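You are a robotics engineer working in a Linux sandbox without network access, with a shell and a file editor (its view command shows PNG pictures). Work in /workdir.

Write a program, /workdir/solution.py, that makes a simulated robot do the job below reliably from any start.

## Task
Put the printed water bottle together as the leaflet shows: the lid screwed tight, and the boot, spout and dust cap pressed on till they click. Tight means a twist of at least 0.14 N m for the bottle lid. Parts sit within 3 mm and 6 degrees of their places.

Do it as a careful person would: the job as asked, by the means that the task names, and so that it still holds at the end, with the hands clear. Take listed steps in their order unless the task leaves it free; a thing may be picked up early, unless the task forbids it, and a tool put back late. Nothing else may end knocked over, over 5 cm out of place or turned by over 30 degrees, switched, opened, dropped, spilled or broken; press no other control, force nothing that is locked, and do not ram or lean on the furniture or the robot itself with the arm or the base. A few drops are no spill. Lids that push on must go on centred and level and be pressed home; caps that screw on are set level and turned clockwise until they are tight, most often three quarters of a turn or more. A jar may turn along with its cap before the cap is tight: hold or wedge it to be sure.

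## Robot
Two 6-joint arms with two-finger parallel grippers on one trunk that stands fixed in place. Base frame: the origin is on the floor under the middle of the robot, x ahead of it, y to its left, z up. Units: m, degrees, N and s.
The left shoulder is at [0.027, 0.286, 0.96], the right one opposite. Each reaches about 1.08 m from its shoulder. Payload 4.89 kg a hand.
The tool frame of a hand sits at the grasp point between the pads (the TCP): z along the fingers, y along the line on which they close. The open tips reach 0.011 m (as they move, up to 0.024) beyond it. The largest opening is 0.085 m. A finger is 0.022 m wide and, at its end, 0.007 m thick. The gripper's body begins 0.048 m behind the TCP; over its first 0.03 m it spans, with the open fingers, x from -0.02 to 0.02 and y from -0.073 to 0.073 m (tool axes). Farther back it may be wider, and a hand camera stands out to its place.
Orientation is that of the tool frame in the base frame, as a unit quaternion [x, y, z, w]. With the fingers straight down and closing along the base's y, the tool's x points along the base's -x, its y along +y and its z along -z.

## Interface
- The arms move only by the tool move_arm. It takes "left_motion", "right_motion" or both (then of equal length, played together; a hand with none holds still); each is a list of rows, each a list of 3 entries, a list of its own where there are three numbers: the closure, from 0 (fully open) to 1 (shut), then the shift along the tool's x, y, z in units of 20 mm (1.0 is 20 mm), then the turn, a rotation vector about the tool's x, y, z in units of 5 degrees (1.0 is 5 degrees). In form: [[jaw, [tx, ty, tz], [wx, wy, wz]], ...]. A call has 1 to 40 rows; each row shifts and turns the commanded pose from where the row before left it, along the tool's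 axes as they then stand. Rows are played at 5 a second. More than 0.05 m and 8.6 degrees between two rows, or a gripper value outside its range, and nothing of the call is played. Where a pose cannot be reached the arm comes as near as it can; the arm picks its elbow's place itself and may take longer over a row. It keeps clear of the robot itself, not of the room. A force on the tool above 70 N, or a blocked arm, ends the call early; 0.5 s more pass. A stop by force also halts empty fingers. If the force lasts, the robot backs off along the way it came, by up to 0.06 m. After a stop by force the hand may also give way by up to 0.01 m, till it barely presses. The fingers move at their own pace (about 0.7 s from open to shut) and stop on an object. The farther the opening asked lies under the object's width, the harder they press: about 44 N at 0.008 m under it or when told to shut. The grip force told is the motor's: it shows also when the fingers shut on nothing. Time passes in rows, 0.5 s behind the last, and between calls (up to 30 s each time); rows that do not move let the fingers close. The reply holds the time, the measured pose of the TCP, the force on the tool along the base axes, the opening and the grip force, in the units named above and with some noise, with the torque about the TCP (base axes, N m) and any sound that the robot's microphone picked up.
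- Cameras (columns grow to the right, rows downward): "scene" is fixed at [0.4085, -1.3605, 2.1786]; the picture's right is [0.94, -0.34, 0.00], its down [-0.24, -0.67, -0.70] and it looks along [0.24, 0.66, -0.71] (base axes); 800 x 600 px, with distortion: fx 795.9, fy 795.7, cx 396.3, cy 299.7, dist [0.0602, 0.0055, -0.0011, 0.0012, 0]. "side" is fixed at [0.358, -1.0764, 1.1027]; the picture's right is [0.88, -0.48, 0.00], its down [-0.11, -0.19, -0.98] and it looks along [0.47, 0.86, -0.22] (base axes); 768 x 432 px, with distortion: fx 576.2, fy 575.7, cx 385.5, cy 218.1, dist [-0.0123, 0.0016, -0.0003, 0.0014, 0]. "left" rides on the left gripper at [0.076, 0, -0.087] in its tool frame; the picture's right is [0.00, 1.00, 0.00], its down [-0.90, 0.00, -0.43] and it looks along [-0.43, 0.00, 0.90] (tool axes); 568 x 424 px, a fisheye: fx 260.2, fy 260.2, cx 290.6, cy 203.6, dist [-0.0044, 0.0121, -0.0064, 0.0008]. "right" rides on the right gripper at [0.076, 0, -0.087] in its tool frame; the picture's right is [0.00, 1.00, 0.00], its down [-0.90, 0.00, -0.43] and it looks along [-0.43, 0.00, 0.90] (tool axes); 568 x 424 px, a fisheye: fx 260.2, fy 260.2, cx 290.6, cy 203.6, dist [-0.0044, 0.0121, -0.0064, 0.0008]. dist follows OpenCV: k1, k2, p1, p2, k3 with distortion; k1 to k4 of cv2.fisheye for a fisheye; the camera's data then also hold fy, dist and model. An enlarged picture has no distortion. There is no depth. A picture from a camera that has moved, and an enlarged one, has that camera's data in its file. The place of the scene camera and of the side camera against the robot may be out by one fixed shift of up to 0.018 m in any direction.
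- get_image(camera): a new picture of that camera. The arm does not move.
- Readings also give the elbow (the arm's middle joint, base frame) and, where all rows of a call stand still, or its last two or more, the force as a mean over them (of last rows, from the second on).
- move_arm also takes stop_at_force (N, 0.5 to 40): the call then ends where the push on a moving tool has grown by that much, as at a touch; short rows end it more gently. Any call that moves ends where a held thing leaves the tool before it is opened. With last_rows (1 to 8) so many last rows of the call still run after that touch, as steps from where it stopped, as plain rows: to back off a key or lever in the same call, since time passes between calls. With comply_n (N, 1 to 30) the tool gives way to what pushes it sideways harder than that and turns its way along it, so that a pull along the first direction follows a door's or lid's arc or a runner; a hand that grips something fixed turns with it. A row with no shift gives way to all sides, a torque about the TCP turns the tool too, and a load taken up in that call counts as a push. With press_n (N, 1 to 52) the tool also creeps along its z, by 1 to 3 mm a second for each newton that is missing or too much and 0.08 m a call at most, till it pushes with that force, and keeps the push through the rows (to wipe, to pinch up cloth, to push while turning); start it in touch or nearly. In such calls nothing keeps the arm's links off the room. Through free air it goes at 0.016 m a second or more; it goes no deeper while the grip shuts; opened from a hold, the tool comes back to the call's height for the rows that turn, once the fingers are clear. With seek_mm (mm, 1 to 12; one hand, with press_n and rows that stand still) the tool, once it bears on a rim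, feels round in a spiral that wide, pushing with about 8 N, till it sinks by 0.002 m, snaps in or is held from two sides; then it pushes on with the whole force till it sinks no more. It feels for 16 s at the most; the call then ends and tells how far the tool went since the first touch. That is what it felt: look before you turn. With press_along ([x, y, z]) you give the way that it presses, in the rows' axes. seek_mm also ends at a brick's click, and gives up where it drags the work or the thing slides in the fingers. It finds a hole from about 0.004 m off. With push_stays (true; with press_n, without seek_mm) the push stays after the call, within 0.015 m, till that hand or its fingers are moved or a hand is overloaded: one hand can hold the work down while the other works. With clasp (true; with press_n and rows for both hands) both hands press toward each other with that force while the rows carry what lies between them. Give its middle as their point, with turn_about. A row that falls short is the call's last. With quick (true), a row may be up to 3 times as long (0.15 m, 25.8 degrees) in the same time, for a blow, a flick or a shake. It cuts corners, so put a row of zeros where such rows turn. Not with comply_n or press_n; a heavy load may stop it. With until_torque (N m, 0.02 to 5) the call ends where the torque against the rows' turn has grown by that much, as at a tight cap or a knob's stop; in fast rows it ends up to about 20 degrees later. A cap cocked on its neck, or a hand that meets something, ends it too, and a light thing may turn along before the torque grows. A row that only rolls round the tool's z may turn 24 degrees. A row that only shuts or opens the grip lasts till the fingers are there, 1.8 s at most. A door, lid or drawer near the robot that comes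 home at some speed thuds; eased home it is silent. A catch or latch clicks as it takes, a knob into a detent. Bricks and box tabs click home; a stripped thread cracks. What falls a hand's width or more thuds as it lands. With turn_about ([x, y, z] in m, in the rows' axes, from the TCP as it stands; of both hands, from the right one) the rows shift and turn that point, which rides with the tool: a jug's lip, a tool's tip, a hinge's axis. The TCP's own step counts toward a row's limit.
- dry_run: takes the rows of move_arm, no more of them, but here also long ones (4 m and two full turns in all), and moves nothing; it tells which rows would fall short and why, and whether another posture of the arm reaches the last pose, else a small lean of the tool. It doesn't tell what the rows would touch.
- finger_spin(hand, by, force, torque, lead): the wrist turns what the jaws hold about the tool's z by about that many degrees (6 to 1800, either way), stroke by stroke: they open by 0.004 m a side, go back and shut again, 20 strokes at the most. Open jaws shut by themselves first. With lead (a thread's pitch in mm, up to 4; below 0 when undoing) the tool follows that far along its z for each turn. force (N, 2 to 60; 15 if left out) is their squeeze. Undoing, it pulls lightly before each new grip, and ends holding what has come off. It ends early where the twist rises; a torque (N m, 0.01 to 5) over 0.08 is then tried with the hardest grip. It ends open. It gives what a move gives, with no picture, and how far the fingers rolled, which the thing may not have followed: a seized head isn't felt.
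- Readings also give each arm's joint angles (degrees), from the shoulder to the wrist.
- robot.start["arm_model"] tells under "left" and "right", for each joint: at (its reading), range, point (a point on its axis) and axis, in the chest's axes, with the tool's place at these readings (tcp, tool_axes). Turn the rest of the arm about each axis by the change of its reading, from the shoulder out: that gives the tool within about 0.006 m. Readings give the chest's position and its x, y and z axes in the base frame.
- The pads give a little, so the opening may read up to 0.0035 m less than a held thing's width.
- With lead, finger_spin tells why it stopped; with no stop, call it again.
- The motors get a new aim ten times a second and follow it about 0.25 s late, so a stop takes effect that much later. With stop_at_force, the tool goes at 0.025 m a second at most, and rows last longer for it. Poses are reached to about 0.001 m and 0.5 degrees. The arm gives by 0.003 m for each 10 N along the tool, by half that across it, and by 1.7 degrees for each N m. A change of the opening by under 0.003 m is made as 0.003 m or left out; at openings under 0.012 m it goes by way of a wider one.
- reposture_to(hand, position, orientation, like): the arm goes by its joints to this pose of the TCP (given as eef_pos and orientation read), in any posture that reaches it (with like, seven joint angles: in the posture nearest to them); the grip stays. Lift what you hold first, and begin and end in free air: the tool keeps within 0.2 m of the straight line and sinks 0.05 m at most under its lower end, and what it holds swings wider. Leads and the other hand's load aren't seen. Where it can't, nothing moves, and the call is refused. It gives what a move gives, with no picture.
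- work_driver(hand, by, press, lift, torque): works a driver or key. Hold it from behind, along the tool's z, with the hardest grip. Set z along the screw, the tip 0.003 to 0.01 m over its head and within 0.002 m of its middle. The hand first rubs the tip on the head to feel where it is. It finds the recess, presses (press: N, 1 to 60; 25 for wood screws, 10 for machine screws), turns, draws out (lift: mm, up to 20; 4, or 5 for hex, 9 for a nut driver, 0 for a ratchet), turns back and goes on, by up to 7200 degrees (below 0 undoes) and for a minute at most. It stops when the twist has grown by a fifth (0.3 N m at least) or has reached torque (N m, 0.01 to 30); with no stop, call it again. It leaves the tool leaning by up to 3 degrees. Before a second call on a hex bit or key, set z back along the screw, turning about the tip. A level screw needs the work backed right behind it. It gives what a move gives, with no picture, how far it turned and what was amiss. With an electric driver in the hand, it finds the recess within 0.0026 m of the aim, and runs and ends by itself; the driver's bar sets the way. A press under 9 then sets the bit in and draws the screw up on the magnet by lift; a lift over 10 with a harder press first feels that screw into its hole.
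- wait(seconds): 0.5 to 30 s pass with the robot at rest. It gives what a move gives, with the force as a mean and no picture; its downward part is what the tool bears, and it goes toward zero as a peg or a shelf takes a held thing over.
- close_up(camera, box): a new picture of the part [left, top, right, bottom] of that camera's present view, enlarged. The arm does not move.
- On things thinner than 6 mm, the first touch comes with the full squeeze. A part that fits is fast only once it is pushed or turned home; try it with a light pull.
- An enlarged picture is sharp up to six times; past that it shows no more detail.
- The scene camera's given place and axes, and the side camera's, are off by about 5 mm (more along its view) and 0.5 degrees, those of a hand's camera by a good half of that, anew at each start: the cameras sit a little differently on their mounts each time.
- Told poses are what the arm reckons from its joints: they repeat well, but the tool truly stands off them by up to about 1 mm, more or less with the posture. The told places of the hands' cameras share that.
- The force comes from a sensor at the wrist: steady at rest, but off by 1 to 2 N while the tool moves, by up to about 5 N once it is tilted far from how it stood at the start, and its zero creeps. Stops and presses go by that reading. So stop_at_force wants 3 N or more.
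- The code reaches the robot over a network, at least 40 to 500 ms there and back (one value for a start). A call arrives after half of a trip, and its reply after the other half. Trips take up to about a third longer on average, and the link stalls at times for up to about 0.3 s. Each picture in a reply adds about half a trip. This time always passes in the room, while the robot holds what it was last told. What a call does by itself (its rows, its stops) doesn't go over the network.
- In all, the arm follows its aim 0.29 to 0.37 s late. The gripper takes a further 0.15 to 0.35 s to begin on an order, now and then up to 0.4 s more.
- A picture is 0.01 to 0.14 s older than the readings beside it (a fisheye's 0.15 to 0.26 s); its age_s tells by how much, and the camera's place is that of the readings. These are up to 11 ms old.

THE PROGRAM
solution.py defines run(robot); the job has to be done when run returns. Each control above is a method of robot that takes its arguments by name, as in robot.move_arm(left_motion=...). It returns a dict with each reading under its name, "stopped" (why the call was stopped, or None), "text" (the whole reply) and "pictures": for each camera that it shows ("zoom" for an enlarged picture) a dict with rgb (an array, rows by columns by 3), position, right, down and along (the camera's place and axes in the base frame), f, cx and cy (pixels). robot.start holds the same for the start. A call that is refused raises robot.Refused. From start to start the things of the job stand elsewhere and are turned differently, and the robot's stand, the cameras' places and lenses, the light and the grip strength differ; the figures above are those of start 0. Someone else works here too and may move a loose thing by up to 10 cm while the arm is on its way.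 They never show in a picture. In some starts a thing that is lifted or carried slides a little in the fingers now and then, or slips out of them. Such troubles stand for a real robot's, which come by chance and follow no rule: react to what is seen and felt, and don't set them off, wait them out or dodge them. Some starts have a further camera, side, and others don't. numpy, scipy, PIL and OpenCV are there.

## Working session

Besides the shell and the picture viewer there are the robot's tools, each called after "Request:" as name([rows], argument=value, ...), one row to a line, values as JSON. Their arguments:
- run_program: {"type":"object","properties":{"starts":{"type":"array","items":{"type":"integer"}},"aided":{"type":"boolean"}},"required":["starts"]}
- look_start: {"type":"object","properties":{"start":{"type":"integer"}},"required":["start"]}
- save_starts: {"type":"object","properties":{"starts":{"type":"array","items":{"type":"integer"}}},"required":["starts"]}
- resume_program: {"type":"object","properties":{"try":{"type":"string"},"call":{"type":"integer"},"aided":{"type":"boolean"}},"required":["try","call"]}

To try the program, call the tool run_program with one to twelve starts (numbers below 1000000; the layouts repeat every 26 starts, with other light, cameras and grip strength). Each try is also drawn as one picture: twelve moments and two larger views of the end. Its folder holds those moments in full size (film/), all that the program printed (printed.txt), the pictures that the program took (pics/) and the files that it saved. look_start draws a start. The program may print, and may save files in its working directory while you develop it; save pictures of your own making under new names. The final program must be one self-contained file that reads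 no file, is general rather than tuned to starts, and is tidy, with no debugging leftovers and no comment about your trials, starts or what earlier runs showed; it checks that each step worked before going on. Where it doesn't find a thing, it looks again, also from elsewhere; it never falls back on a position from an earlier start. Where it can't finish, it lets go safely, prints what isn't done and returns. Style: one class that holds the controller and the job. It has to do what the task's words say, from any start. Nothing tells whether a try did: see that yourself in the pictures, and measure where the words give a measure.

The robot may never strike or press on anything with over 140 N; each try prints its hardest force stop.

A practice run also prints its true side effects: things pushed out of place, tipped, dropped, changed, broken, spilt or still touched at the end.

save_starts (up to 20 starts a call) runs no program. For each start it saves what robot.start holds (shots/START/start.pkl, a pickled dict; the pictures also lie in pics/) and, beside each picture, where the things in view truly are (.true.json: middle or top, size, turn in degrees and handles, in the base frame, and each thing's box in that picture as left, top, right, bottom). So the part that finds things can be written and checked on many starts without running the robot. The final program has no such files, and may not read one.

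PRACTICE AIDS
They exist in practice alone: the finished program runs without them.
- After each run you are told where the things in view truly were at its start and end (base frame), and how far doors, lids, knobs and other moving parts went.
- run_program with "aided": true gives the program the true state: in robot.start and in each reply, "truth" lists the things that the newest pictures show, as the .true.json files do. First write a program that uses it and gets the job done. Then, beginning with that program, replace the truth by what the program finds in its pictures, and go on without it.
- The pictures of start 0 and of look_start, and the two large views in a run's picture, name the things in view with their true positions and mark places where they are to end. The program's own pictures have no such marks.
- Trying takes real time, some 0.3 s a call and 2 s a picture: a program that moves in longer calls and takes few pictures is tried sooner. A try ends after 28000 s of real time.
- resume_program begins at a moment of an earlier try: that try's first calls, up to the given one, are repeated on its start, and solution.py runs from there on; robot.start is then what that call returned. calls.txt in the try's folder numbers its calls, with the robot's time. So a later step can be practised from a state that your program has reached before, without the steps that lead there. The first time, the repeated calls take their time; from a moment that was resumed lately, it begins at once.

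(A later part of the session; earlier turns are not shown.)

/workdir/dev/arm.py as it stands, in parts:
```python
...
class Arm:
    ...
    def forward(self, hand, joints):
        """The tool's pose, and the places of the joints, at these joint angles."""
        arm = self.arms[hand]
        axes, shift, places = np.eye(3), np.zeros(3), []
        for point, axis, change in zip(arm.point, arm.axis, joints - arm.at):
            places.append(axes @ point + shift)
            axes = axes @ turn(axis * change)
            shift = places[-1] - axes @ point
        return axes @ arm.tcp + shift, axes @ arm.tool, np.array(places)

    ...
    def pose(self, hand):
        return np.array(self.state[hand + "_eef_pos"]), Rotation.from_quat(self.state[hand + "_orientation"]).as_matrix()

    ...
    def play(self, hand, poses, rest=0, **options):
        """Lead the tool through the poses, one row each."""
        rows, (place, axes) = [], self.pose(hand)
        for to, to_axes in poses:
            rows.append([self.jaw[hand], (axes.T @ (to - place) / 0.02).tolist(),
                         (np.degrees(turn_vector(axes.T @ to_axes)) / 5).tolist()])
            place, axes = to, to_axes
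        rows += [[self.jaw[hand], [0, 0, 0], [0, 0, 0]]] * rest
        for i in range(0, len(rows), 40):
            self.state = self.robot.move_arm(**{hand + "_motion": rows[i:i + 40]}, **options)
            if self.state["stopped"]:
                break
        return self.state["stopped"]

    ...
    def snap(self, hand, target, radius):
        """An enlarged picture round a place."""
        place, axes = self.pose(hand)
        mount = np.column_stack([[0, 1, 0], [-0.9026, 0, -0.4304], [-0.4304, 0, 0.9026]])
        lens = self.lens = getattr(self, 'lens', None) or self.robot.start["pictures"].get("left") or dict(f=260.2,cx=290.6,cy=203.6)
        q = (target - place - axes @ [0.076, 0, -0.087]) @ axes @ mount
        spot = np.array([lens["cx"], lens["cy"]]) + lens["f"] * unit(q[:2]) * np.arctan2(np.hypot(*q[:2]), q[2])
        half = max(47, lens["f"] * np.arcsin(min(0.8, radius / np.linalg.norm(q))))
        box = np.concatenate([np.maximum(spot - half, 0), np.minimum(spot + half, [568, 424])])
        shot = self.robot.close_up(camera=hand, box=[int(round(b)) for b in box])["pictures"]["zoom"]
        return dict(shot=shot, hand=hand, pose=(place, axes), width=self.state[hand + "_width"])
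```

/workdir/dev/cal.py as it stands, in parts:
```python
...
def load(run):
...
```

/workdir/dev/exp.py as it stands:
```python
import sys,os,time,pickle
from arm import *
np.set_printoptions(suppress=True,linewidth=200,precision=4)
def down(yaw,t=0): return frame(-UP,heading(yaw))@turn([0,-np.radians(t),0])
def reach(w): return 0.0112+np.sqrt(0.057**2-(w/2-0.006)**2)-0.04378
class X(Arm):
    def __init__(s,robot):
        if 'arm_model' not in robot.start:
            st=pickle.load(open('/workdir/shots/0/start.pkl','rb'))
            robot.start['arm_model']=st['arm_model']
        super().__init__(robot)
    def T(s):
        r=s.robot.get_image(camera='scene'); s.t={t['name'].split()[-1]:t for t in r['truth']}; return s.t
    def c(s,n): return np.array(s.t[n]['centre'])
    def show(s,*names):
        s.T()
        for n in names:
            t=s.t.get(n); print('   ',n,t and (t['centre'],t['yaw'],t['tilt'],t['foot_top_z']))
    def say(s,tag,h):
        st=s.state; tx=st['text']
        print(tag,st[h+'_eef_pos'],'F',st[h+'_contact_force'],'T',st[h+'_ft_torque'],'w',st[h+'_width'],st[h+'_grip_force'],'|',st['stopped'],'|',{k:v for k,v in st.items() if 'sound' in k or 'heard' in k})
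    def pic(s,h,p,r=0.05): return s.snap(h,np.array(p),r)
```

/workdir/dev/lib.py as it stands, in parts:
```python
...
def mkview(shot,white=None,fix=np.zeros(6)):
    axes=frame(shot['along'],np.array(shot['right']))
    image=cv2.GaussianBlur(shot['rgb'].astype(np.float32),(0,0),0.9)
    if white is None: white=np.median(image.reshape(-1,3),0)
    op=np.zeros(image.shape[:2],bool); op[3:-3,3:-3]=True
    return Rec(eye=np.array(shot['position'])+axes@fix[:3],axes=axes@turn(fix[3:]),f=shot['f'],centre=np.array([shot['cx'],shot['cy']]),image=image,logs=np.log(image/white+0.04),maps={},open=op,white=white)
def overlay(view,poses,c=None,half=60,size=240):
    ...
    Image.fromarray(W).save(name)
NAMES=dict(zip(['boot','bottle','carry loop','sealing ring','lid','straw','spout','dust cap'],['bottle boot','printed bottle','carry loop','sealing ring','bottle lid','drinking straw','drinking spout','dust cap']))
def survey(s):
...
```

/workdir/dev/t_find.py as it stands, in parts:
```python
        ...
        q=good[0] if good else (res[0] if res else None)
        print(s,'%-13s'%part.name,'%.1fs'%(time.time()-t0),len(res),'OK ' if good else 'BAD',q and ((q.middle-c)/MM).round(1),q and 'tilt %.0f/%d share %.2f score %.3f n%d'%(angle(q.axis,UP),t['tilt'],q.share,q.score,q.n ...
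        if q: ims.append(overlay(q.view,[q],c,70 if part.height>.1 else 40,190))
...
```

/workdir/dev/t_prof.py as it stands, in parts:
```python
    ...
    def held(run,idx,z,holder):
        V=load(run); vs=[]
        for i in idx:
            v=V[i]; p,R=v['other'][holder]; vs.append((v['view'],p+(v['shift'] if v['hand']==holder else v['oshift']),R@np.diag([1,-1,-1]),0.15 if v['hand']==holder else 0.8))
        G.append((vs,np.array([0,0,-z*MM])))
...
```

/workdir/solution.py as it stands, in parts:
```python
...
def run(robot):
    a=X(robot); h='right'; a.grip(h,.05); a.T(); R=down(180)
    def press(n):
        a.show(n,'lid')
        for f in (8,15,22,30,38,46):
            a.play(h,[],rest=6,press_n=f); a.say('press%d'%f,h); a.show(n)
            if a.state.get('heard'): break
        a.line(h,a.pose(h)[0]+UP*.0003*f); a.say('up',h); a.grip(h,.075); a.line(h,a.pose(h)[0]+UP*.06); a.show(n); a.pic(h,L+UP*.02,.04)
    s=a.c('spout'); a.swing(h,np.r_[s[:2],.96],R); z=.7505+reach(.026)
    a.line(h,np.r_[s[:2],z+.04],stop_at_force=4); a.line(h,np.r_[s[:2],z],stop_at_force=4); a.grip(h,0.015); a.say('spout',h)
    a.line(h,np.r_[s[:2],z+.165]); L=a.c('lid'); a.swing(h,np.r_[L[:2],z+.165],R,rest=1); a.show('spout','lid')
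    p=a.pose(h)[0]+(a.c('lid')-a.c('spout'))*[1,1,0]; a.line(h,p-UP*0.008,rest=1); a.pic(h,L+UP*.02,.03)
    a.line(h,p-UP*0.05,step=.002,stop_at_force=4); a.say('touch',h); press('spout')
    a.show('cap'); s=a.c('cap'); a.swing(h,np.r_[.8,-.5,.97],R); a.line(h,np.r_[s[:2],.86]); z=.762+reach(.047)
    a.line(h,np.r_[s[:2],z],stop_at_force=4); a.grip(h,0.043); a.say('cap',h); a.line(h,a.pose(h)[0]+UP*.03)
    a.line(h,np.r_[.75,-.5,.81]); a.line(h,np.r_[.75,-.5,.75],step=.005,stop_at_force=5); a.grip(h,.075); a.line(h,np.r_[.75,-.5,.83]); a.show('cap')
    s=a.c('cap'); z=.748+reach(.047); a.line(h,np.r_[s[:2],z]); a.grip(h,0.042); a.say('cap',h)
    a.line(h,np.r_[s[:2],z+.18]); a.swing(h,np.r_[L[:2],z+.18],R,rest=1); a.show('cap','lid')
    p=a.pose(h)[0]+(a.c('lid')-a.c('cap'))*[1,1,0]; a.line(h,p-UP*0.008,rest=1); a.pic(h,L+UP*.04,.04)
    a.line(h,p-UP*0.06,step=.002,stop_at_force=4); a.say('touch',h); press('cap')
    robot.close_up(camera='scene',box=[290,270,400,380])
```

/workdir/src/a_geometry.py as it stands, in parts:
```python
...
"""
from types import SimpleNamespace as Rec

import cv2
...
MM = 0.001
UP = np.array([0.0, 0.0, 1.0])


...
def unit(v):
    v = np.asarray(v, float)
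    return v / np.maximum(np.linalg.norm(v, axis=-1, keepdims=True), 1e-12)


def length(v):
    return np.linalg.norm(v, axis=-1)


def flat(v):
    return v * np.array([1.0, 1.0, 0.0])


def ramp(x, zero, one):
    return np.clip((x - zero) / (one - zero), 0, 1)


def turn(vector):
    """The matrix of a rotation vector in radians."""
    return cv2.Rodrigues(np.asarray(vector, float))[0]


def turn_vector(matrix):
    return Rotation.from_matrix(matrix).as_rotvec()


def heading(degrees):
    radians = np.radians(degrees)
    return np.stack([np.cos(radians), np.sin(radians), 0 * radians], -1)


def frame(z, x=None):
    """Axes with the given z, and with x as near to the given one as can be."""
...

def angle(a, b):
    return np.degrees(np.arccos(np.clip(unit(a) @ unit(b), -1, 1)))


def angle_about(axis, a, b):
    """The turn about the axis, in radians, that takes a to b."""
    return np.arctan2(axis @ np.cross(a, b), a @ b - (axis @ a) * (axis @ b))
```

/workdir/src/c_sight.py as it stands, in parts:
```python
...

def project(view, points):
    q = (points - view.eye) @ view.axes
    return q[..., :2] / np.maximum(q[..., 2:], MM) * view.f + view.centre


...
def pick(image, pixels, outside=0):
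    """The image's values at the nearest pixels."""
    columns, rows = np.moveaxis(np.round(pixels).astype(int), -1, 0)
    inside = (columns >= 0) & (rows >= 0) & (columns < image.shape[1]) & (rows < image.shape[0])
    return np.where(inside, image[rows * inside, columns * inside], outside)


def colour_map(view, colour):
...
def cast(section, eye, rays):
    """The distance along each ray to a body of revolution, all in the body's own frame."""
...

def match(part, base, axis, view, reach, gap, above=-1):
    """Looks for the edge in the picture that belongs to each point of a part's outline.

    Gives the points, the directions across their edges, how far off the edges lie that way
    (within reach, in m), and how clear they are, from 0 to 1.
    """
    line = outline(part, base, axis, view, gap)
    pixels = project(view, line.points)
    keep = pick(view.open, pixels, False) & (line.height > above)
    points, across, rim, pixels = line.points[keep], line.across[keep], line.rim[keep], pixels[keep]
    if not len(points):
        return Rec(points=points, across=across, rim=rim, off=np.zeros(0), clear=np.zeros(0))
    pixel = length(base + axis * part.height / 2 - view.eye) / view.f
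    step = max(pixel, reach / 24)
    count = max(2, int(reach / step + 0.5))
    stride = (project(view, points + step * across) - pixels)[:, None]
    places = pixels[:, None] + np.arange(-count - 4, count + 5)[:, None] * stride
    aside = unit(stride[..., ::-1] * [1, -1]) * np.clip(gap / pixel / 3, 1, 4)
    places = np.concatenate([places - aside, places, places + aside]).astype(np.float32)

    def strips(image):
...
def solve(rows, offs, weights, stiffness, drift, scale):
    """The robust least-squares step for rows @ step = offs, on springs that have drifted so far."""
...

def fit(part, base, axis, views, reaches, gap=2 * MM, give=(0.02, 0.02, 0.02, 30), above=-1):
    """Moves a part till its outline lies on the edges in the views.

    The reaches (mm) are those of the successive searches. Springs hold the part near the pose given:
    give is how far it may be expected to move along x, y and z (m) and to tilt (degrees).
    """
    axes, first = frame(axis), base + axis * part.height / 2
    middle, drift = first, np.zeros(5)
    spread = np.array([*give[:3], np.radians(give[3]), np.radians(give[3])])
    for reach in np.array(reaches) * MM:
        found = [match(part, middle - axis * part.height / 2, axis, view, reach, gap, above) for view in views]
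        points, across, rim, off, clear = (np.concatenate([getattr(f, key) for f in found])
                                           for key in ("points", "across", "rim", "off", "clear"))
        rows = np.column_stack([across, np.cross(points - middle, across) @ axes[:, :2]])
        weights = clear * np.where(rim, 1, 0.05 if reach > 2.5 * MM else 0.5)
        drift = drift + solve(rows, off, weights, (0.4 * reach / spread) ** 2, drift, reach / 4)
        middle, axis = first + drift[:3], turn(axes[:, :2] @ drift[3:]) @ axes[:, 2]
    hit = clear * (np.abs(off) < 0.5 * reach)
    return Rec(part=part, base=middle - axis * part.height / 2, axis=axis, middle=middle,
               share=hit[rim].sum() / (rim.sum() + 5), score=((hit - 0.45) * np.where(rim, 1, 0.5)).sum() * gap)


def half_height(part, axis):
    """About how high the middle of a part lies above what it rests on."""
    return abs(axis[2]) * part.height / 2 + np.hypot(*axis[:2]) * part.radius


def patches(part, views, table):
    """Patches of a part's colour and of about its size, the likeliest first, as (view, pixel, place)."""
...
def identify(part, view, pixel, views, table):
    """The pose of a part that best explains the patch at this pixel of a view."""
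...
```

```bash
cd /workdir; mkdir -p old && cp -r src old/src0
python3 - <<'E'
import re
p='src/a_geometry.py'; s=open(p).read()
s=s.replace('''from types import SimpleNamespace as Rec
''','''from functools import lru_cache
from types import SimpleNamespace as Rec
''')
s=s.replace('''UP = np.array([0.0, 0.0, 1.0])
''','''AHEAD, LEFT, UP = np.eye(3)
STILL = np.zeros(3)
''')
s=s.replace('''def angle(a, b):''','''def down(yaw):
    """The tool's axes with the fingers straight down and the camera toward this heading."""
    return frame(-UP, heading(yaw))


def angle(a, b):''')
s+='''

def changed(record, **fields):
    return Rec(**{**vars(record), **fields})
'''
open(p,'w').write(s)
E
cat > src/b_parts.py <<'E'


# ---------------------------------------------------------------- the parts

def shape(name, colour, patch, *corners):
    """A body of revolution, from the corners (radius, height in mm) of its section.

    patch is about how much of its colour shows, in square mm.
    """
    section = np.array(corners + corners[:1]) * MM
    radius, height = section.max(0)
    return Rec(name=name, colour=colour, patch=patch * MM ** 2, section=section, radius=radius, girth=radius,
               height=height)


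def cylinder(name, radius, height):
    return shape(name, None, 0, (0, 0), (radius, 0), (radius, height), (0, height))


BOOT = shape("boot", "teal", 3400, (0, 0), (29.9, 0), (31.44, 2.2), (31.44, 18.7), (30.8, 19.8), (29.4, 19.8),
             (28.3, 17.5), (28.3, 3.8), (0, 3.8))
BOTTLE = shape("bottle", "white", 150, (0, 0), (26.1, 0), (28.16, 3.7), (28.4, 98), (27.1, 99.7), (22.3, 99.7),
               (22.3, 120), (21.3, 123.75), (19.56, 123.75), (19.56, 10), (0, 10))
LOOP = shape("carry loop", "orange", 1200, (23.3, 0), (27.6, 0), (27.6, 8.06), (23.3, 8.06))
RING = shape("sealing ring", "yellow", 700, (24, 0), (26.2, 0), (27.04, 1), (27.04, 4.2), (26.2, 5.2), (24, 5.2),
             (23.1, 4.2), (23.1, 1))
LID = shape("lid", "teal", 2800, (23.1, 0), (27.35, 0), (27.38, 15.2), (26.47, 16.2), (21, 16.2), (21, 19.2),
            (20, 20.2), (9, 20.2), (9, 26.2), (8, 27.2), (5.5, 27.2), (4.4, 26.2), (4.4, 13.15), (23.1, 13.15))
STRAW = shape("straw", "green", 600, (2.5, 0), (3.6, 0), (3.6, 118), (6.95, 118), (6.95, 121), (3.55, 121),
              (3.55, 135), (2.5, 135))
SPOUT = shape("spout", "orange", 700, (9.5, 0), (13.45, 0), (13.41, 13.24), (8, 17.1), (7.2, 29.1), (5.5, 31.15),
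              (1.95, 31.15), (1.95, 24), (9.5, 12))
CAP = shape("dust cap", "blue", 2200, (0, 0), (23.9, 0), (23.9, 34.6), (22.2, 40.4), (17.3, 43.5), (0, 43.5))
PARTS = (BOOT, BOTTLE, LOOP, RING, LID, STRAW, SPOUT, CAP)
CLICKING = (BOTTLE, SPOUT, CAP)
LOOP.girth = 55 * MM                            # with its eye
EYE_OUT, EYE_RADIUS = 40 * MM, 11.7 * MM
PITCH = 4 * MM
BOARD = 8 * MM
BLOCK = cylinder("straw block", 25, 44)
TOTE = cylinder("tote", 10000, 70)              # these two are so wide that they stand for walls
LEAFLET = cylinder("leaflet", 10000, 300)


def seating(part, on, seat, rim, entered):
    """Where a part goes: the part that guides it, and heights of its bottom over the bench in mm.

    It is home at seat, begins to be guided at rim, and has found its way in once under entered.
    """
    part.on, part.seat, part.rim, part.entered = on, seat * MM, rim * MM, entered * MM


seating(BOOT, None, 0, 0, 0)
seating(BOTTLE, BOOT, 4, 20, 12)
seating(LOOP, BOTTLE, 104, 128, 122)
seating(RING, BOTTLE, 112, 128, 130)
seating(LID, BOTTLE, 117, 128, 126.7)
seating(STRAW, LID, 26, 144, 120)
seating(SPOUT, LID, 137, 144, 146)
seating(CAP, LID, 133, 137, 139)


def grips(height, depths, width, opening, ask, tilts, wall=0):
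    """Ways to hold a part at this height of it, all in mm.

    The fingertips reach one of the depths beyond that place, and the fingers lean against the
    part's axis by one of the tilts (degrees). wall is the radius of a wall that is pinched.
    """
    ways = []
    for tilt in tilts:
        axis = turn(-LEFT * np.radians(tilt)) @ -UP
        for rank, depth in enumerate(depths):
            for aside in {wall, -wall}:
                base = UP * tip_reach(width * MM) + (LEFT * aside - UP * depth - axis * height) * MM
                ways.append(Rec(base=base, axis=axis, tilt=tilt, rank=rank, width=width * MM, opening=opening * MM,
                                ask=ask * MM))
    return ways


def tip_reach(width):
    """How far the fingertips reach beyond the TCP at this opening."""
    return np.sqrt(0.057 ** 2 - (width / 2 - 0.006) ** 2) - 0.0326


ANY_TILT = range(-135, 136, 15)
BOOT.grips = grips(15, (7,), 3.5, 28, 0, (0, 10, -10, 20, -20), wall=29.3) + grips(10, (4,), 62, 82, 52, (120, 135))
BOTTLE.grips = grips(112, (10,), 44.6, 66, 34, (0,)) + grips(85, (16, 10, 5), 56.5, 78, 46, set(ANY_TILT) - {0})
LOOP.grips = grips(5, (3.8, 2.4), 55, 70, 51.5, (0, 8, -8, 20, -20))
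RING.grips = grips(3.5, (2.2, 1), 6, 20, 0, (0, 8, -8, 20, -20), wall=23.7)
LID.grips = grips(10, (6, 4, 1.5), 55, 72, 45, ANY_TILT)
STRAW.grips = grips(128, (6,), 7, 24, 0, (0,)) + grips(90, (-2.5, -4), 7, 24, 0, (-45, -60))
SPOUT.grips = grips(8, (5.5, 3.5, 1), 26.8, 42, 16, ANY_TILT)
CAP.grips = grips(20, (12, 7, 2), 47, 64, 41, ANY_TILT)

# How much a pixel has each colour, from the logs of green/red and blue/green against the bench's.
COLOURS = {
    "teal": lambda a, b: ramp(a, 0.35, 0.75) * ramp(b, -0.5, -0.25) * ramp(b, 0.5, 0.3),
    "orange": lambda a, b: ramp(a, -0.3, -0.55) * ramp(b, -0.3, -0.6),
    "yellow": lambda a, b: ramp(b, -0.6, -1.0) * ramp(a, -0.5, -0.35) * ramp(a, 0.3, 0.1),
    "green": lambda a, b: ramp(a, 0.2, 0.5) * ramp(b, -0.2, -0.45),
    "blue": lambda a, b: ramp(a, 0.05, 0.2) * ramp(a, 0.7, 0.5) * ramp(b, -0.2, -0.05) * ramp(b - a, 0.1, 0),
    "print": lambda a, b: ramp(a, 0.15, 0.3) * ramp(b, -0.02, 0.08),
    "wood": lambda a, b: ramp(a, -0.03, -0.1) * ramp(a, -0.6, -0.45) * ramp(b, -0.1, -0.2),
}


def pose_of(part, base, axis=UP):
    """A part with the middle of its bottom at base."""
    return Rec(part=part, base=base, axis=axis, middle=base + axis * part.height / 2)


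def from_tool(pose, place, axes):
    return pose_of(pose.part, place + axes @ pose.base, axes @ pose.axis)


def tool_pose(held, base, axis, side):
    """Where the tool is when what it holds lies at base along axis, with the fingers closing along side."""
    axes = frame(axis, side) @ frame(held.axis, LEFT).T
    return base - axes @ held.base, axes


def half_height(part, axis):
    """About how high the middle of a part lies above what it rests on."""
    return abs(axis[2]) * part.height / 2 + np.hypot(*axis[:2]) * part.radius


def lowest(pose):
    radii, heights = pose.part.section.T
    return pose.base[2] + (heights * pose.axis[2] - radii * np.hypot(*pose.axis[:2])).min()


def distance(pose, points):
    """At least how far the points lie from a part; below 0 inside it."""
    along = (points - pose.middle) @ pose.axis
    across = np.sqrt(np.maximum(((points - pose.middle) ** 2).sum(1) - along ** 2, 0))
    return np.maximum(across - pose.part.girth, np.abs(along) - pose.part.height / 2)


def skin(pose):
    """Points on the cylinder round a part."""
    around = heading(np.arange(0, 360, 20)) @ frame(pose.axis).T * pose.part.girth
    heights = np.linspace(0, pose.part.height, int(pose.part.height / 0.015) + 2)
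    return (pose.base + heights[:, None, None] * pose.axis + around).reshape(-1, 3)
E
python3 - <<'E'
p='/workdir/src/c_sight.py'; s=open(p).read()
s=s.replace('''def half_height(part, axis):
    """About how high the middle of a part lies above what it rests on."""
    return abs(axis[2]) * part.height / 2 + np.hypot(*axis[:2]) * part.radius


''','')
s=s.replace('''def project(view, points):''','''def corrected(view, fix):
    """The view after a small shift and turn of its camera, both along the tool's axes."""
    return changed(view, eye=view.eye + view.tool @ fix[:3], axes=turn(view.tool @ fix[3:]) @ view.axes)


def project(view, points):''')
s=s.replace('''def match(part, base, axis, view, reach, gap, above=-1):''','''def hidden(points, view, thing):
    axes, sight = frame(thing.axis), points - view.eye
    return cast(thing.part.section, (view.eye - thing.base) @ axes, unit(sight) @ axes) < length(sight) - MM


def match(part, base, axis, view, reach, gap):''')
s=s.replace('''    keep = pick(view.open, pixels, False) & (line.height > above)
''','''    keep = pick(view.open, pixels, False)
    for thing in view.things:
        if thing.part is not part:
            keep &= ~hidden(line.points, view, thing)
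''')
s=s.replace("give=(0.02, 0.02, 0.02, 30), above=-1):","give=(0.02, 0.02, 0.02, 30)):").replace("view, reach, gap, above) for view","view, reach, gap) for view")
s+='''

def candidates(part, views, level, most):
    """Poses at which the views may show a part that rests at about this level, the likeliest first."""
    places, poses = [], []
    for view, pixel, place in patches(part, views, level):
        if len(places) < most and all(length(place - other) > 0.035 for other in places):
            places.append(place)
            near = [other for other in views if other.hand == view.hand and pick(other.open, project(other, place))]
            near.sort(key=lambda other: length(other.eye - place))
            pose = identify(part, view, pixel, near[:2] or [view], level)
            pose.share *= 1 if -0.015 < lowest(pose) - level < 0.035 else 0.5
            poses.append(pose)
    return sorted(poses, key=lambda pose: -pose.share)


def eye_heading(loop, views):
    """The direction in which the eye of the carry loop stands out."""
    around = heading(np.arange(0, 360, 5)) @ frame(loop.axis).T
    points = loop.middle + around[:, None] * EYE_OUT + around[::4] * EYE_RADIUS
    return around[np.argmax(sum(pick(colour_map(view, LOOP.colour), project(view, points)).sum(1) for view in views))]


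def calibration(boot, views):
    """The error of a hand camera's mount and the true place of the upright boot, from views all round it."""
    drift, spread = np.zeros(9), np.repeat([3 * MM, np.radians(0.3), 0.05], 3)
    for reach in np.array([10, 7, 4, 2.5, 1.5, 1, 0.7]) * MM:
        rows, offs, weights = [], [], []
        for view in (corrected(view, drift[:6]) for view in views):
            edges = match(BOOT, boot + drift[6:], UP, view, reach, 1.5 * MM)
            moment = np.cross(edges.points - view.eye, edges.across)
            rows.append(np.hstack([-edges.across @ view.tool, -moment @ view.tool, edges.across]))
            offs.append(edges.off)
            weights.append(edges.clear * edges.rim)
        rows, offs, weights = map(np.concatenate, (rows, offs, weights))
        drift = drift + solve(rows, offs, weights, (0.4 * reach / spread) ** 2, drift, reach / 4)
    return drift[:6], boot + drift[6:], np.mean(weights[np.abs(offs) < 0.3 * MM].sum() / (np.count_nonzero(weights) + 100))
'''
open(p,'w').write(s)
E
cat > src/d_arms.py <<'E'


# ---------------------------------------------------------------- the arms

def read_arm(start, name):
    """An arm's joints and its camera's mount and lens, from what the robot tells at the start."""
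    model, shot = start["arm_model"][name], start["pictures"][name]
    chest, axes = np.array(start["chest position"]), np.array(start["chest axes"])
    used = np.any(model["axis"], 1)
    arm = Rec(name=name, used=used, at=np.radians(model["at"])[used], range=np.radians(model["range"])[used],
              point=chest + np.array(model["point"])[used] @ axes, axis=unit(np.array(model["axis"])[used] @ axes),
              tcp=chest + np.array(model["tcp"]) @ axes,
              tool=frame(np.array(model["tool_axes"][2]) @ axes, np.array(model["tool_axes"][0]) @ axes),
              opening=0.085, fix=np.zeros(6), white=None, f=shot["f"], centre=np.array([shot["cx"], shot["cy"]]),
              size=shot["rgb"].shape[1::-1])
    arm.wrist = arm.point[4] + arm.axis[4] * ((arm.tcp - arm.point[4]) @ arm.axis[4])
    arm.eye = (np.array(shot["position"]) - arm.tcp) @ arm.tool
    arm.mount = arm.tool.T @ frame(shot["along"], np.array(shot["right"]))
    return arm


def forward(arm, joints):
    """The tool's place and axes, and the places of the joints, at these joint angles."""
    axes, shift, places = np.eye(3), STILL, []
    for point, axis, change in zip(arm.point, arm.axis, joints - arm.at):
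        places.append(axes @ point + shift)
        axes = axes @ turn(axis * change)
        shift = places[-1] - axes @ point
    return axes @ arm.tcp + shift, axes @ arm.tool, np.array(places)


def inverse(arm, place, axes):
    """Joint angles for a pose, with the elbow up and the wrist as at the start; None if out of reach."""
    point, axis = arm.point, arm.axis
    whole = axes @ arm.tool.T
    wrist = place + whole @ (arm.wrist - arm.tcp)
    out, was = flat(wrist - point[0]), flat(arm.wrist - point[0])
    aside = was @ axis[1]
    if length(out) < 2 * abs(aside) or abs(unit(np.cross(out, UP)) @ axes[:, 2]) > 0.8:
        return None
    q0 = angle_about(axis[0], unit(was - aside * axis[1]) * np.sqrt(out @ out - aside ** 2) + aside * axis[1], out)
    back = turn(-axis[0] * q0)
    wrist, whole = point[0] + back @ (wrist - point[0]), back @ whole
    second = unit(np.cross(axis[1], whole @ axis[5])) * np.sign(np.cross(axis[1], axis[5]) @ axis[4])
    pitch = angle_about(axis[1], axis[4], second)
    plane = np.eye(3) - np.outer(axis[1], axis[1])
    goal = plane @ (wrist - turn(axis[1] * pitch) @ (arm.wrist - point[3]) - point[1])
    upper, fore = plane @ (point[2] - point[1]), plane @ (point[3] - point[2])
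    bend = (goal @ goal - upper @ upper - fore @ fore) / (2 * length(upper) * length(fore))
    if abs(bend) > 1:
        return None
    q2 = np.arccos(bend) - angle_about(axis[1], upper, fore)
    q1 = angle_about(axis[1], upper + turn(axis[1] * q2) @ fore, goal)
    whole = turn(-axis[1] * pitch) @ whole
    q4 = angle_about(axis[4], axis[5], whole @ axis[5])
    q5 = angle_about(axis[5], axis[4], turn(-axis[4] * q4) @ whole @ axis[4])
    joints = arm.at + [q0, q1, q2 * (axis[2] @ axis[1]), (pitch - q1 - q2) * (axis[3] @ axis[1]), q4, q5]
    middle, half = arm.range.mean(1), np.diff(arm.range)[:, 0] / 2
    joints = (joints - middle + np.pi) % (2 * np.pi) - np.pi + middle
    return joints if np.all(np.abs(joints - middle) < half - np.radians([3, 3, 10, 3, 3, 3])) else None


def rows_between(poses):
    """The shifts and turns, along the tool's own axes, that lead through the poses."""
    return [((b[0] - a[0]) @ a[1], turn_vector(a[1].T @ b[1])) for a, b in zip(poses, poses[1:])]


def joint_path(arm, start, goal):
    """Joint angles from after the start to the goal, each at most a row from the one before."""
    count = 1
    while True:
        path = np.linspace(start, goal, count + 1)
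        rows = rows_between([forward(arm, joints) for joints in path])
        worst = max(max(length(shift) / 0.044, length(swing) / np.radians(8)) for shift, swing in rows)
        if worst <= 1:
            return list(path[1:]) if worst > 0.01 else []
        count = max(count + 1, int(count * worst))


def box_points(low, high, gap):
    sides = [np.linspace(a, b, int(abs(b - a) / gap) + 2) for a, b in zip(low, high)]
    return np.stack(np.meshgrid(*sides), -1).reshape(-1, 3) * MM


@lru_cache(None)
def hand_boxes(opening):
    """Points that fill the boxes round a hand at this opening (mm): fingers, palm, camera and wrist."""
    tip, y = tip_reach(opening * MM) / MM, opening / 2
    finger = [box_points((-11, y, tip - 38), (11, y + 7.5, tip), 8),
              box_points((-14, y + 3, tip - 44), (14, y + 15, tip - 6), 10),
              box_points((-20, y + 5, -48), (20, y + 27, tip - 32), 14)]
    return [*finger, *(box * [1, -1, 1] for box in finger), box_points((-20, -73, -80), (20, 73, -48), 16),
            box_points((35, -24, -130), (100, 24, -68), 18), box_points((-45, -45, -200), (38, 45, -78), 24)]


def hand_points(opening):
    return np.vstack(hand_boxes(round(opening / MM)))
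E
cat > src/e_job.py <<'E'


# ---------------------------------------------------------------- the job

CELL = 4 * MM                                   # of the map of the bench
CELLS = np.stack(np.meshgrid(np.arange(0.5, 1.15, CELL), np.arange(-0.85, 0.7, CELL), [0]), -1)[:, :, 0]
SAFE = 0.195                                    # nothing loose stands this high on the bench
STAND_OFF = 0.055
TWIST = 0.25                                    # N m; the lid is tight from 0.14 on


class Assembler:
    """The controller of the two arms, and the job.

    A step that fails raises RuntimeError; the part is then looked for anew and tried again.
    """

    def __init__(self, robot):
        self.robot, self.state = robot, robot.start
        self.arms = [read_arm(robot.start, name) for name in ("left", "right")]
        self.arm = self.arms[0]
        self.table = 0.74                       # a bench's usual height, till this one is measured
        self.boards = self.seen = np.zeros(CELLS.shape[:2], bool)
        self.fixtures = []                      # what stands about and has to be kept clear of
        self.guesses = {}                       # by name, where each loose part may be, the likeliest first
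        self.mounted, self.foot = [], None      # the parts that are together, and where they stand
        self.held = self.grip = None            # the part in the hand, in the tool's frame, and how it is held
        self.fast = False                       # whether the present part has clicked or is screwed tight
        self.doubt = 0                          # how much chance goes into the choice of a grip
        self.random = np.random.default_rng(0)

    # ------------------------------------------------------------ moving

    def reading(self, name):
        return np.array(self.state[f"{self.arm.name}_{name}"])

    def pose(self):
        return self.reading("eef_pos"), Rotation.from_quat(self.reading("orientation")).as_matrix()

    def joints(self):
        return np.radians(self.reading("joint angles"))[self.arm.used]

    def play(self, rows, rest=0, **options):
        """Plays shifts and turns, then rows at rest. Tells why they were stopped, if they were."""
        jaw = float(np.clip(1 - self.arm.opening / 0.085, 0, 1))
        rows = [[jaw, (shift / 0.02).tolist(), (np.degrees(swing) / 5).tolist()]
                for shift, swing in rows + [(STILL, STILL)] * rest]
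        for first in range(0, len(rows), 40):
            self.state = self.robot.move_arm(**{self.arm.name + "_motion": rows[first:first + 40]}, **options)
            stopped = self.state["stopped"] or ""
            if self.held and ("left the tool" in stopped or self.reading("width") < self.grip.ask + MM):
                part, self.held = self.held.part, None
                self.guesses[part.name] = []
                raise RuntimeError(f"the {part.name} slipped out of the fingers")
            if stopped:
                return stopped
        return None

    def set_jaws(self, opening):
        self.arm.opening = opening
        self.play([], rest=1)

    def line(self, place, axes, step=0.03, **options):
        start, start_axes = self.pose()
        swing = turn_vector(start_axes.T @ axes)
        count = int(max(length(place - start) / step, length(swing) / np.radians(8))) + 1
        poses = [(start + (place - start) * share, start_axes @ turn(swing * share))
                 for share in np.linspace(0, 1, count + 1)]
        return self.play(rows_between(poses), **options)

    def settle(self, place, axes):
        """Brings the tool to a pose close by, as exactly as the joints allow."""
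        for _ in range(4):
            if length(flat(place - self.pose()[0])) < 0.3 * MM:
                break
            self.line(place, axes, rest=1)

    def back_off(self, far=STAND_OFF):
        place, axes = self.pose()
        self.line(*self.within_reach(place - axes[:, 2] * far, axes))

    def within_reach(self, place, axes):
        """The pose, drawn toward the shoulder as far as the arm needs."""
        for shift in np.arange(0, 0.3, 0.005):
            nearer = place + unit(flat(self.arm.point[0] - place)) * shift
            if inverse(self.arm, nearer, axes) is not None:
                return nearer, axes
        raise RuntimeError("a place is out of reach")

    def homeward(self, place):
        """The heading from a place to the shoulder."""
        return np.degrees(np.arctan2(*(self.arm.point[0] - place)[1::-1]))

    def stack(self):
        return [pose_of(part, self.foot + UP * part.seat) for part in self.mounted]

    def things(self, but=None):
        loose = [poses[0] for poses in self.guesses.values() if poses]
        return [thing for thing in self.fixtures + self.stack() + loose if thing.part is not but]

    def gaps(self, joints, body, things):
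        """How far the wrist and the points of a body on the tool stay above the bench, and from the things."""
        place, axes, places = forward(self.arm, joints)
        points = np.vstack([place + body @ axes.T, places[3:]])
        bulk = np.append(np.zeros(len(body)), [0.06] * 3)
        floor = self.table + BOARD * pick(self.boards, (points - CELLS[0, 0])[:, :2] / CELL)
        return (points[:, 2] - bulk - floor).min(), min([1] + [(distance(t, points) - bulk).min() for t in things])

    def travel(self, place, axes, low=False):
        """Goes to a pose by a way that is clear: high over everything, or with a load as low as can be."""
        body = np.vstack([hand_points(self.arm.opening), *([skin(self.held)] if self.held else [])])
        things, routes = self.things(), []
        for height in (0.04, 0.08, 0.12, 0.16, 0.2) if low or self.held else (SAFE, SAFE + 0.05):
            stops = [self.within_reach(end + UP * max(0, self.table + height - end[2] - (body @ tool[2]).min()), tool)
                     for end, tool in (self.pose(), (place, axes))]
            stops = [self.joints(), *(inverse(self.arm, *stop) for stop in stops + [(place, axes)])]
            if stops[-1] is None:
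                raise RuntimeError("a place is out of reach")
            path = [joints for ends in zip(stops, stops[1:]) for joints in joint_path(self.arm, *ends)] or stops[-1:]
            gaps = np.array([min(self.gaps(joints, body, things)) for joints in path])
            routes.append((((1 - np.minimum(gaps / 0.03, 1)) ** 2).sum() + 2 * height, gaps.min(), path))
            if gaps.min() > 0.03:
                break
        _, gap, path = min(routes, key=lambda route: route[0])
        poses = [self.pose(), *(forward(self.arm, joints) for joints in path[:-1]), (place, axes)]
        stopped = self.play(rows_between(poses), rest=2, **({} if gap > 0 else {"stop_at_force": 8}))
        if stopped or length(self.pose()[0] - place) > 0.01:
            raise RuntimeError("the arm didn't get to its place")

    def park(self):
        self.arm.opening = 0.085
        self.travel(np.array([0.5, 1.2 * self.arm.point[0, 1], self.table + 0.3]), down(180))

    def use(self, arm):
        if arm is not self.arm:
            self.park()
            self.arm = arm

    # ------------------------------------------------------------ looking

    def snap(self, target, radius):
        """An enlarged view round a place, from the hand's camera."""
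        arm, (place, axes) = self.arm, self.pose()
        ray = ((target - place) @ axes - arm.eye) @ arm.mount
        spot = arm.centre + arm.f * unit(ray[:2]) * np.arctan2(length(ray[:2]), ray[2])
        spot = np.clip(spot, 20, np.array(arm.size) - 20)
        half = max(47, arm.f * np.arcsin(min(0.7, radius / length(ray))))
        box = np.round([*np.maximum(spot - half, 0), *np.minimum(spot + half, arm.size)]).astype(int)
        shot = self.robot.close_up(camera=arm.name, box=box.tolist())["pictures"]["zoom"]
        image = cv2.GaussianBlur(shot["rgb"].astype(np.float32), (0, 0), 0.9)
        if arm.white is None:
            arm.white = np.median(image.reshape(-1, 3), 0)
        things = [thing for thing in self.fixtures if thing.part is BLOCK] + self.stack()
        view = corrected(Rec(hand=arm.name, place=place, tool=axes, eye=np.array(shot["position"]),
                             axes=frame(shot["along"], np.array(shot["right"])), f=shot["f"],
                             centre=np.array([shot["cx"], shot["cy"]]), image=image, maps={},
                             logs=np.log(image / arm.white + 0.04), things=things), arm.fix)
        mask = np.pad(np.ones(np.subtract(image.shape[:2], 12), np.uint8), 6)
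        for points in hand_boxes(round(self.reading("width") / MM))[:7]:
            corners = np.clip(project(view, place + points @ axes.T), -9999, 9999).astype(np.int32)
            cv2.fillConvexPoly(mask, cv2.convexHull(corners), 0)
        view.open = mask > 0
        return view

    def survey(self, parts):
        """Looks over the whole bench with both hands, maps the boards and notes where the parts may be."""
        views, x = [], 0.8 - 0.07 * self.random.random() * min(self.doubt, 1)
        for arm in sorted(self.arms, key=lambda arm: arm is not self.arm):
            self.use(arm)
            arm.opening = 0.085
            for y in (0.06, 0.24, 0.42) if arm.name == "left" else (-0.08, -0.26, -0.44, -0.62):
                self.travel(np.array([x, y, self.table + 0.3]), down(180))
                views.append(self.snap(np.array([x, y, self.table]), 0.2))
        pixels = [project(view, CELLS + UP * (self.table + BOARD / 2)) for view in views]
        seen = sum(pick(view.open, spots) for view, spots in zip(views, pixels))
        wood = sum(pick(colour_map(view, "wood") * view.open, spots) for view, spots in zip(views, pixels))
        wood = cv2.morphologyEx((wood > 0.4 * seen).astype(np.uint8), cv2.MORPH_OPEN, np.ones((5, 5)))
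        self.seen, self.boards = seen > 0, cv2.dilate(wood, np.ones((3, 3))) > 0
        found = [pose for part in parts for pose in candidates(part, views, self.table, 5)
                 if pose.share > 0.15 and 0.55 < pose.middle[0] < 1.08]
        for part in parts:
            self.guesses[part.name] = [
                pose for pose in found if pose.part is part and not any(
                    other.part.colour == part.colour and other.share > pose.share
                    and length(other.middle - pose.middle) < 0.025 for other in found)]

    def look(self, guess):
        """The exact pose of a part near where it is guessed to be, seen from several sides; None if it isn't there."""
        part, views = guess.part, []
        far = [length(flat(guess.middle - arm.point[0])) - 0.07 * (arm is self.arm and self.on_stack(guess))
               for arm in self.arms]
        self.use(self.arms[np.argmin(far)])
        self.arm.opening = 0.085
        above = flat(guess.middle) + UP * (self.table + SAFE + 0.012)
        for offset in (-30, 30, 85, -85):
            self.travel(*self.within_reach(above, down(self.homeward(above) + offset)))
            views.append(self.snap(guess.middle, max(part.girth, part.height / 2) + 0.025))
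            if len(views) > 1:
                pose = fit(part, guess.base, guess.axis, views, (8, 5, 3, 2, 1.5))
                if pose.share < 0.75:
                    pose = max([pose, *candidates(part, views, lowest(guess), 2)], key=lambda pose: pose.score)
                pose = fit(part, pose.base, pose.axis, views, (2, 1.5, 1.2), 1.5 * MM)
                if pose.share > (0.3 if part is BOTTLE else 0.5):
                    return changed(pose, views=views)
                if not patches(part, views, lowest(guess)):
                    break
        return None

    def locate(self, part):
        """Finds a part: where it was last seen or put, else anywhere on the bench."""
        for _ in range(3):
            for guess in self.guesses.get(part.name, [])[:3]:
                pose = self.look(guess)
                if pose:
                    self.guesses[part.name] = [pose]
                    return pose
            self.survey([part])
            self.doubt += 0.5
        raise LookupError(f"the {part.name} can't be found")

    def calibrate(self):
        """Measures how each hand's camera sits, and with that the boot's place and the bench's height."""
        heights = []
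        for arm in sorted(self.arms, key=lambda arm: arm is not self.arm):
            self.use(arm)
            views, home = [], self.homeward(self.foot)
            for yaw, tilt, height in ((140, 0, 0.11), (70, 0, 0.08), (0, 18, 0.09), (0, -18, 0.09), (-70, 0, 0.08),
                                      (-140, 0, 0.11)):
                axes = down(home + yaw) @ turn(LEFT * np.radians(tilt))
                self.travel(self.foot - axes[:, 2] * height + axes[:, 0] * 0.015, axes, low=bool(views))
                views.append(self.snap(self.foot + UP * BOOT.height / 2, 0.048))
            fix, foot, share = calibration(self.foot, views)
            if share < 0.4:
                raise RuntimeError("the boot isn't where it was put")
            arm.fix, self.foot = arm.fix + fix, foot
            heights.append(foot[2])
        self.table = np.mean(heights)

    def measure_held(self, *views):
        """Measures how the part lies in the hand."""
        part = self.held.part
        views = [*views, self.snap(from_tool(self.held, *self.pose()).middle, max(part.radius, part.height / 2) + 0.014)]
        views = [changed(view, eye=(view.eye - view.place) @ view.tool, axes=view.tool.T @ view.axes, things=[])
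                 for view in views]
        poses = [fit(part, self.held.base, self.held.axis, views, reaches, 1.5 * MM, give=(3 * MM, MM, 2 * MM, 6))
                 for reaches in ((3, 2, 1.5, 1), (10, 7, 5, 3, 2, 1.5, 1))]
        pose = max(poses, key=lambda pose: pose.score)
        if pose.share > 0.2:
            self.held = pose

    # ------------------------------------------------------------ picking up and putting down

    def free_spots(self, part, near, arms):
        """Places on the bare bench that these arms reach at ease, the best first."""
        taken = self.boards | ~self.seen
        cells = CELLS + UP * self.table
        for thing in self.things(but=part):
            taken |= length(flat(cells - thing.middle)) < thing.part.girth + thing.part.height / 2 * length(flat(thing.axis))
        room = cv2.distanceTransform((~taken).astype(np.uint8), cv2.DIST_L2, 5) * CELL
        cost = length(flat(cells - near)) + 10 * np.maximum(0.085 - room, 0) + 10 * np.maximum(0.71 - cells[..., 0], 0)
        cost += 10 * np.maximum(np.max([length(flat(cells - arm.point[0])) for arm in arms], 0) - 0.82, 0)
        if self.mounted:
            cost += 10 * np.maximum(0.17 - length(flat(cells - self.foot)), 0)
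        spots = []
        for _ in range(3):
            spots.append(cells[np.unravel_index(np.argmin(cost), cost.shape)])
            cost += length(cells - spots[-1]) < 0.06
        return spots

    def plan_put(self, part, held, opening, spots):
        """How to put a held part down as upright as can be, as (cost, the tool's pose, the part's); or None."""
        body, things, plans = np.vstack([hand_points(opening), hand_points(min(2 * part.radius, opening))]), self.things(but=part), []
        rights_itself = 0.75 * np.degrees(np.arctan2(part.radius, part.height / 2))
        for lean in (lean for lean in (0, 25, 45, 90) if lean == 90 or lean < rights_itself):
            for rank, spot in enumerate(spots):
                for yaw in range(-150, 180, 30):
                    side = heading(self.homeward(spot) + yaw - 90)
                    axis = turn(side * np.radians(np.copysign(lean, -held.axis[0]))) @ UP
                    base = spot - flat(axis) * part.height / 2
                    base = base + UP * (self.table - lowest(pose_of(part, base, axis)))
                    place, axes = tool_pose(held, base, axis, side)
                    joints = inverse(self.arm, place, axes)
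                    if joints is not None and inverse(self.arm, place + UP * 0.04 - axes[:, 2] * STAND_OFF, axes) is not None:
                        above, beside = self.gaps(joints, body, things)
                        if above > 0.5 * MM and beside > 0.01:
                            cost = lean / 25 + (angle(axes[:, 2], -UP) / 60) ** 2 + rank * 0.3 + ramp(beside, 0.04, 0.01)
                            cost += 0.5 * abs(joints[5]) / np.pi - 0.5 * axis @ heading(self.homeward(spot))
                            plans.append((cost, (place, axes), pose_of(part, base, axis)))
                if plans:
                    return min(plans, key=lambda plan: plan[0])
        return None

    def put_spots(self, pose):
        if pose.part is BOOT:
            return [self.foot]
        return self.free_spots(pose.part, (2 * pose.middle + self.foot) / 3, [self.arm])

    def is_final(self, part, grip):
        """Whether a part that is held so can go straight to its seat."""
        return part is STRAW or (part is not BOOT and grip.tilt == 0)

    def plan_grip(self, pose):
        """The best grip on a part, and the direction in which the fingers close on it."""
        part, things, spots = pose.part, self.things(but=pose.part), self.put_spots(pose)
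        level = np.cross(UP, pose.axis) if angle(pose.axis, UP) > 1 else AHEAD
        sides = heading(np.arange(0, 360, 15)) @ frame(pose.axis, level).T
        if part is LOOP:
            sides = sides[np.abs(sides @ eye_heading(pose, pose.views)) < 0.45]
        best = (np.inf, None, None)
        for grip in sorted(part.grips, key=lambda grip: (abs(grip.tilt), grip.rank)):
            final = self.is_final(part, grip)
            fixed = 3 * (not final) + abs(grip.tilt) / 90 + 0.5 * grip.rank
            body, options = np.vstack([hand_points(grip.opening), hand_points(grip.width)]), []
            for side in sides if fixed < best[0] else ():
                place, axes = tool_pose(grip, pose.base, pose.axis, side)
                tilt = angle(axes[:, 2], -UP)
                if tilt > 70 or (body @ axes[2]).min() + place[2] < lowest(pose) + 0.5 * MM:
                    continue
                way = [inverse(self.arm, place + shift, axes)
                       for shift in (STILL, -axes[:, 2] * 0.025, -axes[:, 2] * STAND_OFF, UP * STAND_OFF)]
                if any(joints is None for joints in way):
                    continue
                above, beside = np.min([self.gaps(joints, body, things) for joints in way[:3]], 0)
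                if above > 0 and beside > 0:
                    cost = fixed + 4 * ramp(beside, 0.015, 0) ** 2 + (tilt / 60) ** 2 + 2 * abs(side[2])
                    cost += 0.4 * abs(way[0][5]) / np.pi + ramp(abs(way[0][5]), 2.7, 3) + self.doubt * self.random.random()
                    options.append((cost, side))
            if options:
                cost, side = min(options, key=lambda option: option[0])
                if not final and cost < best[0]:
                    cost += (self.plan_put(part, grip, grip.opening, spots) or [np.inf])[0]
                best = min(best, (cost, grip, side), key=lambda option: option[0])
        if best[1] is None:
            raise RuntimeError(f"there is no room for the fingers at the {part.name}")
        return best[1:]

    def pick_up(self, pose):
        part = pose.part
        if angle(pose.axis, UP) < 2.5 and part is not STRAW:
            pose = changed(pose, axis=UP, base=pose.middle - UP * part.height / 2)
        grip, side = self.plan_grip(pose)
        place, axes = tool_pose(grip, pose.base, pose.axis, side)
        self.arm.opening = grip.opening
        self.travel(place - axes[:, 2] * STAND_OFF, axes)
        view = self.snap(pose.middle, max(part.radius, part.height / 2) + 0.012)
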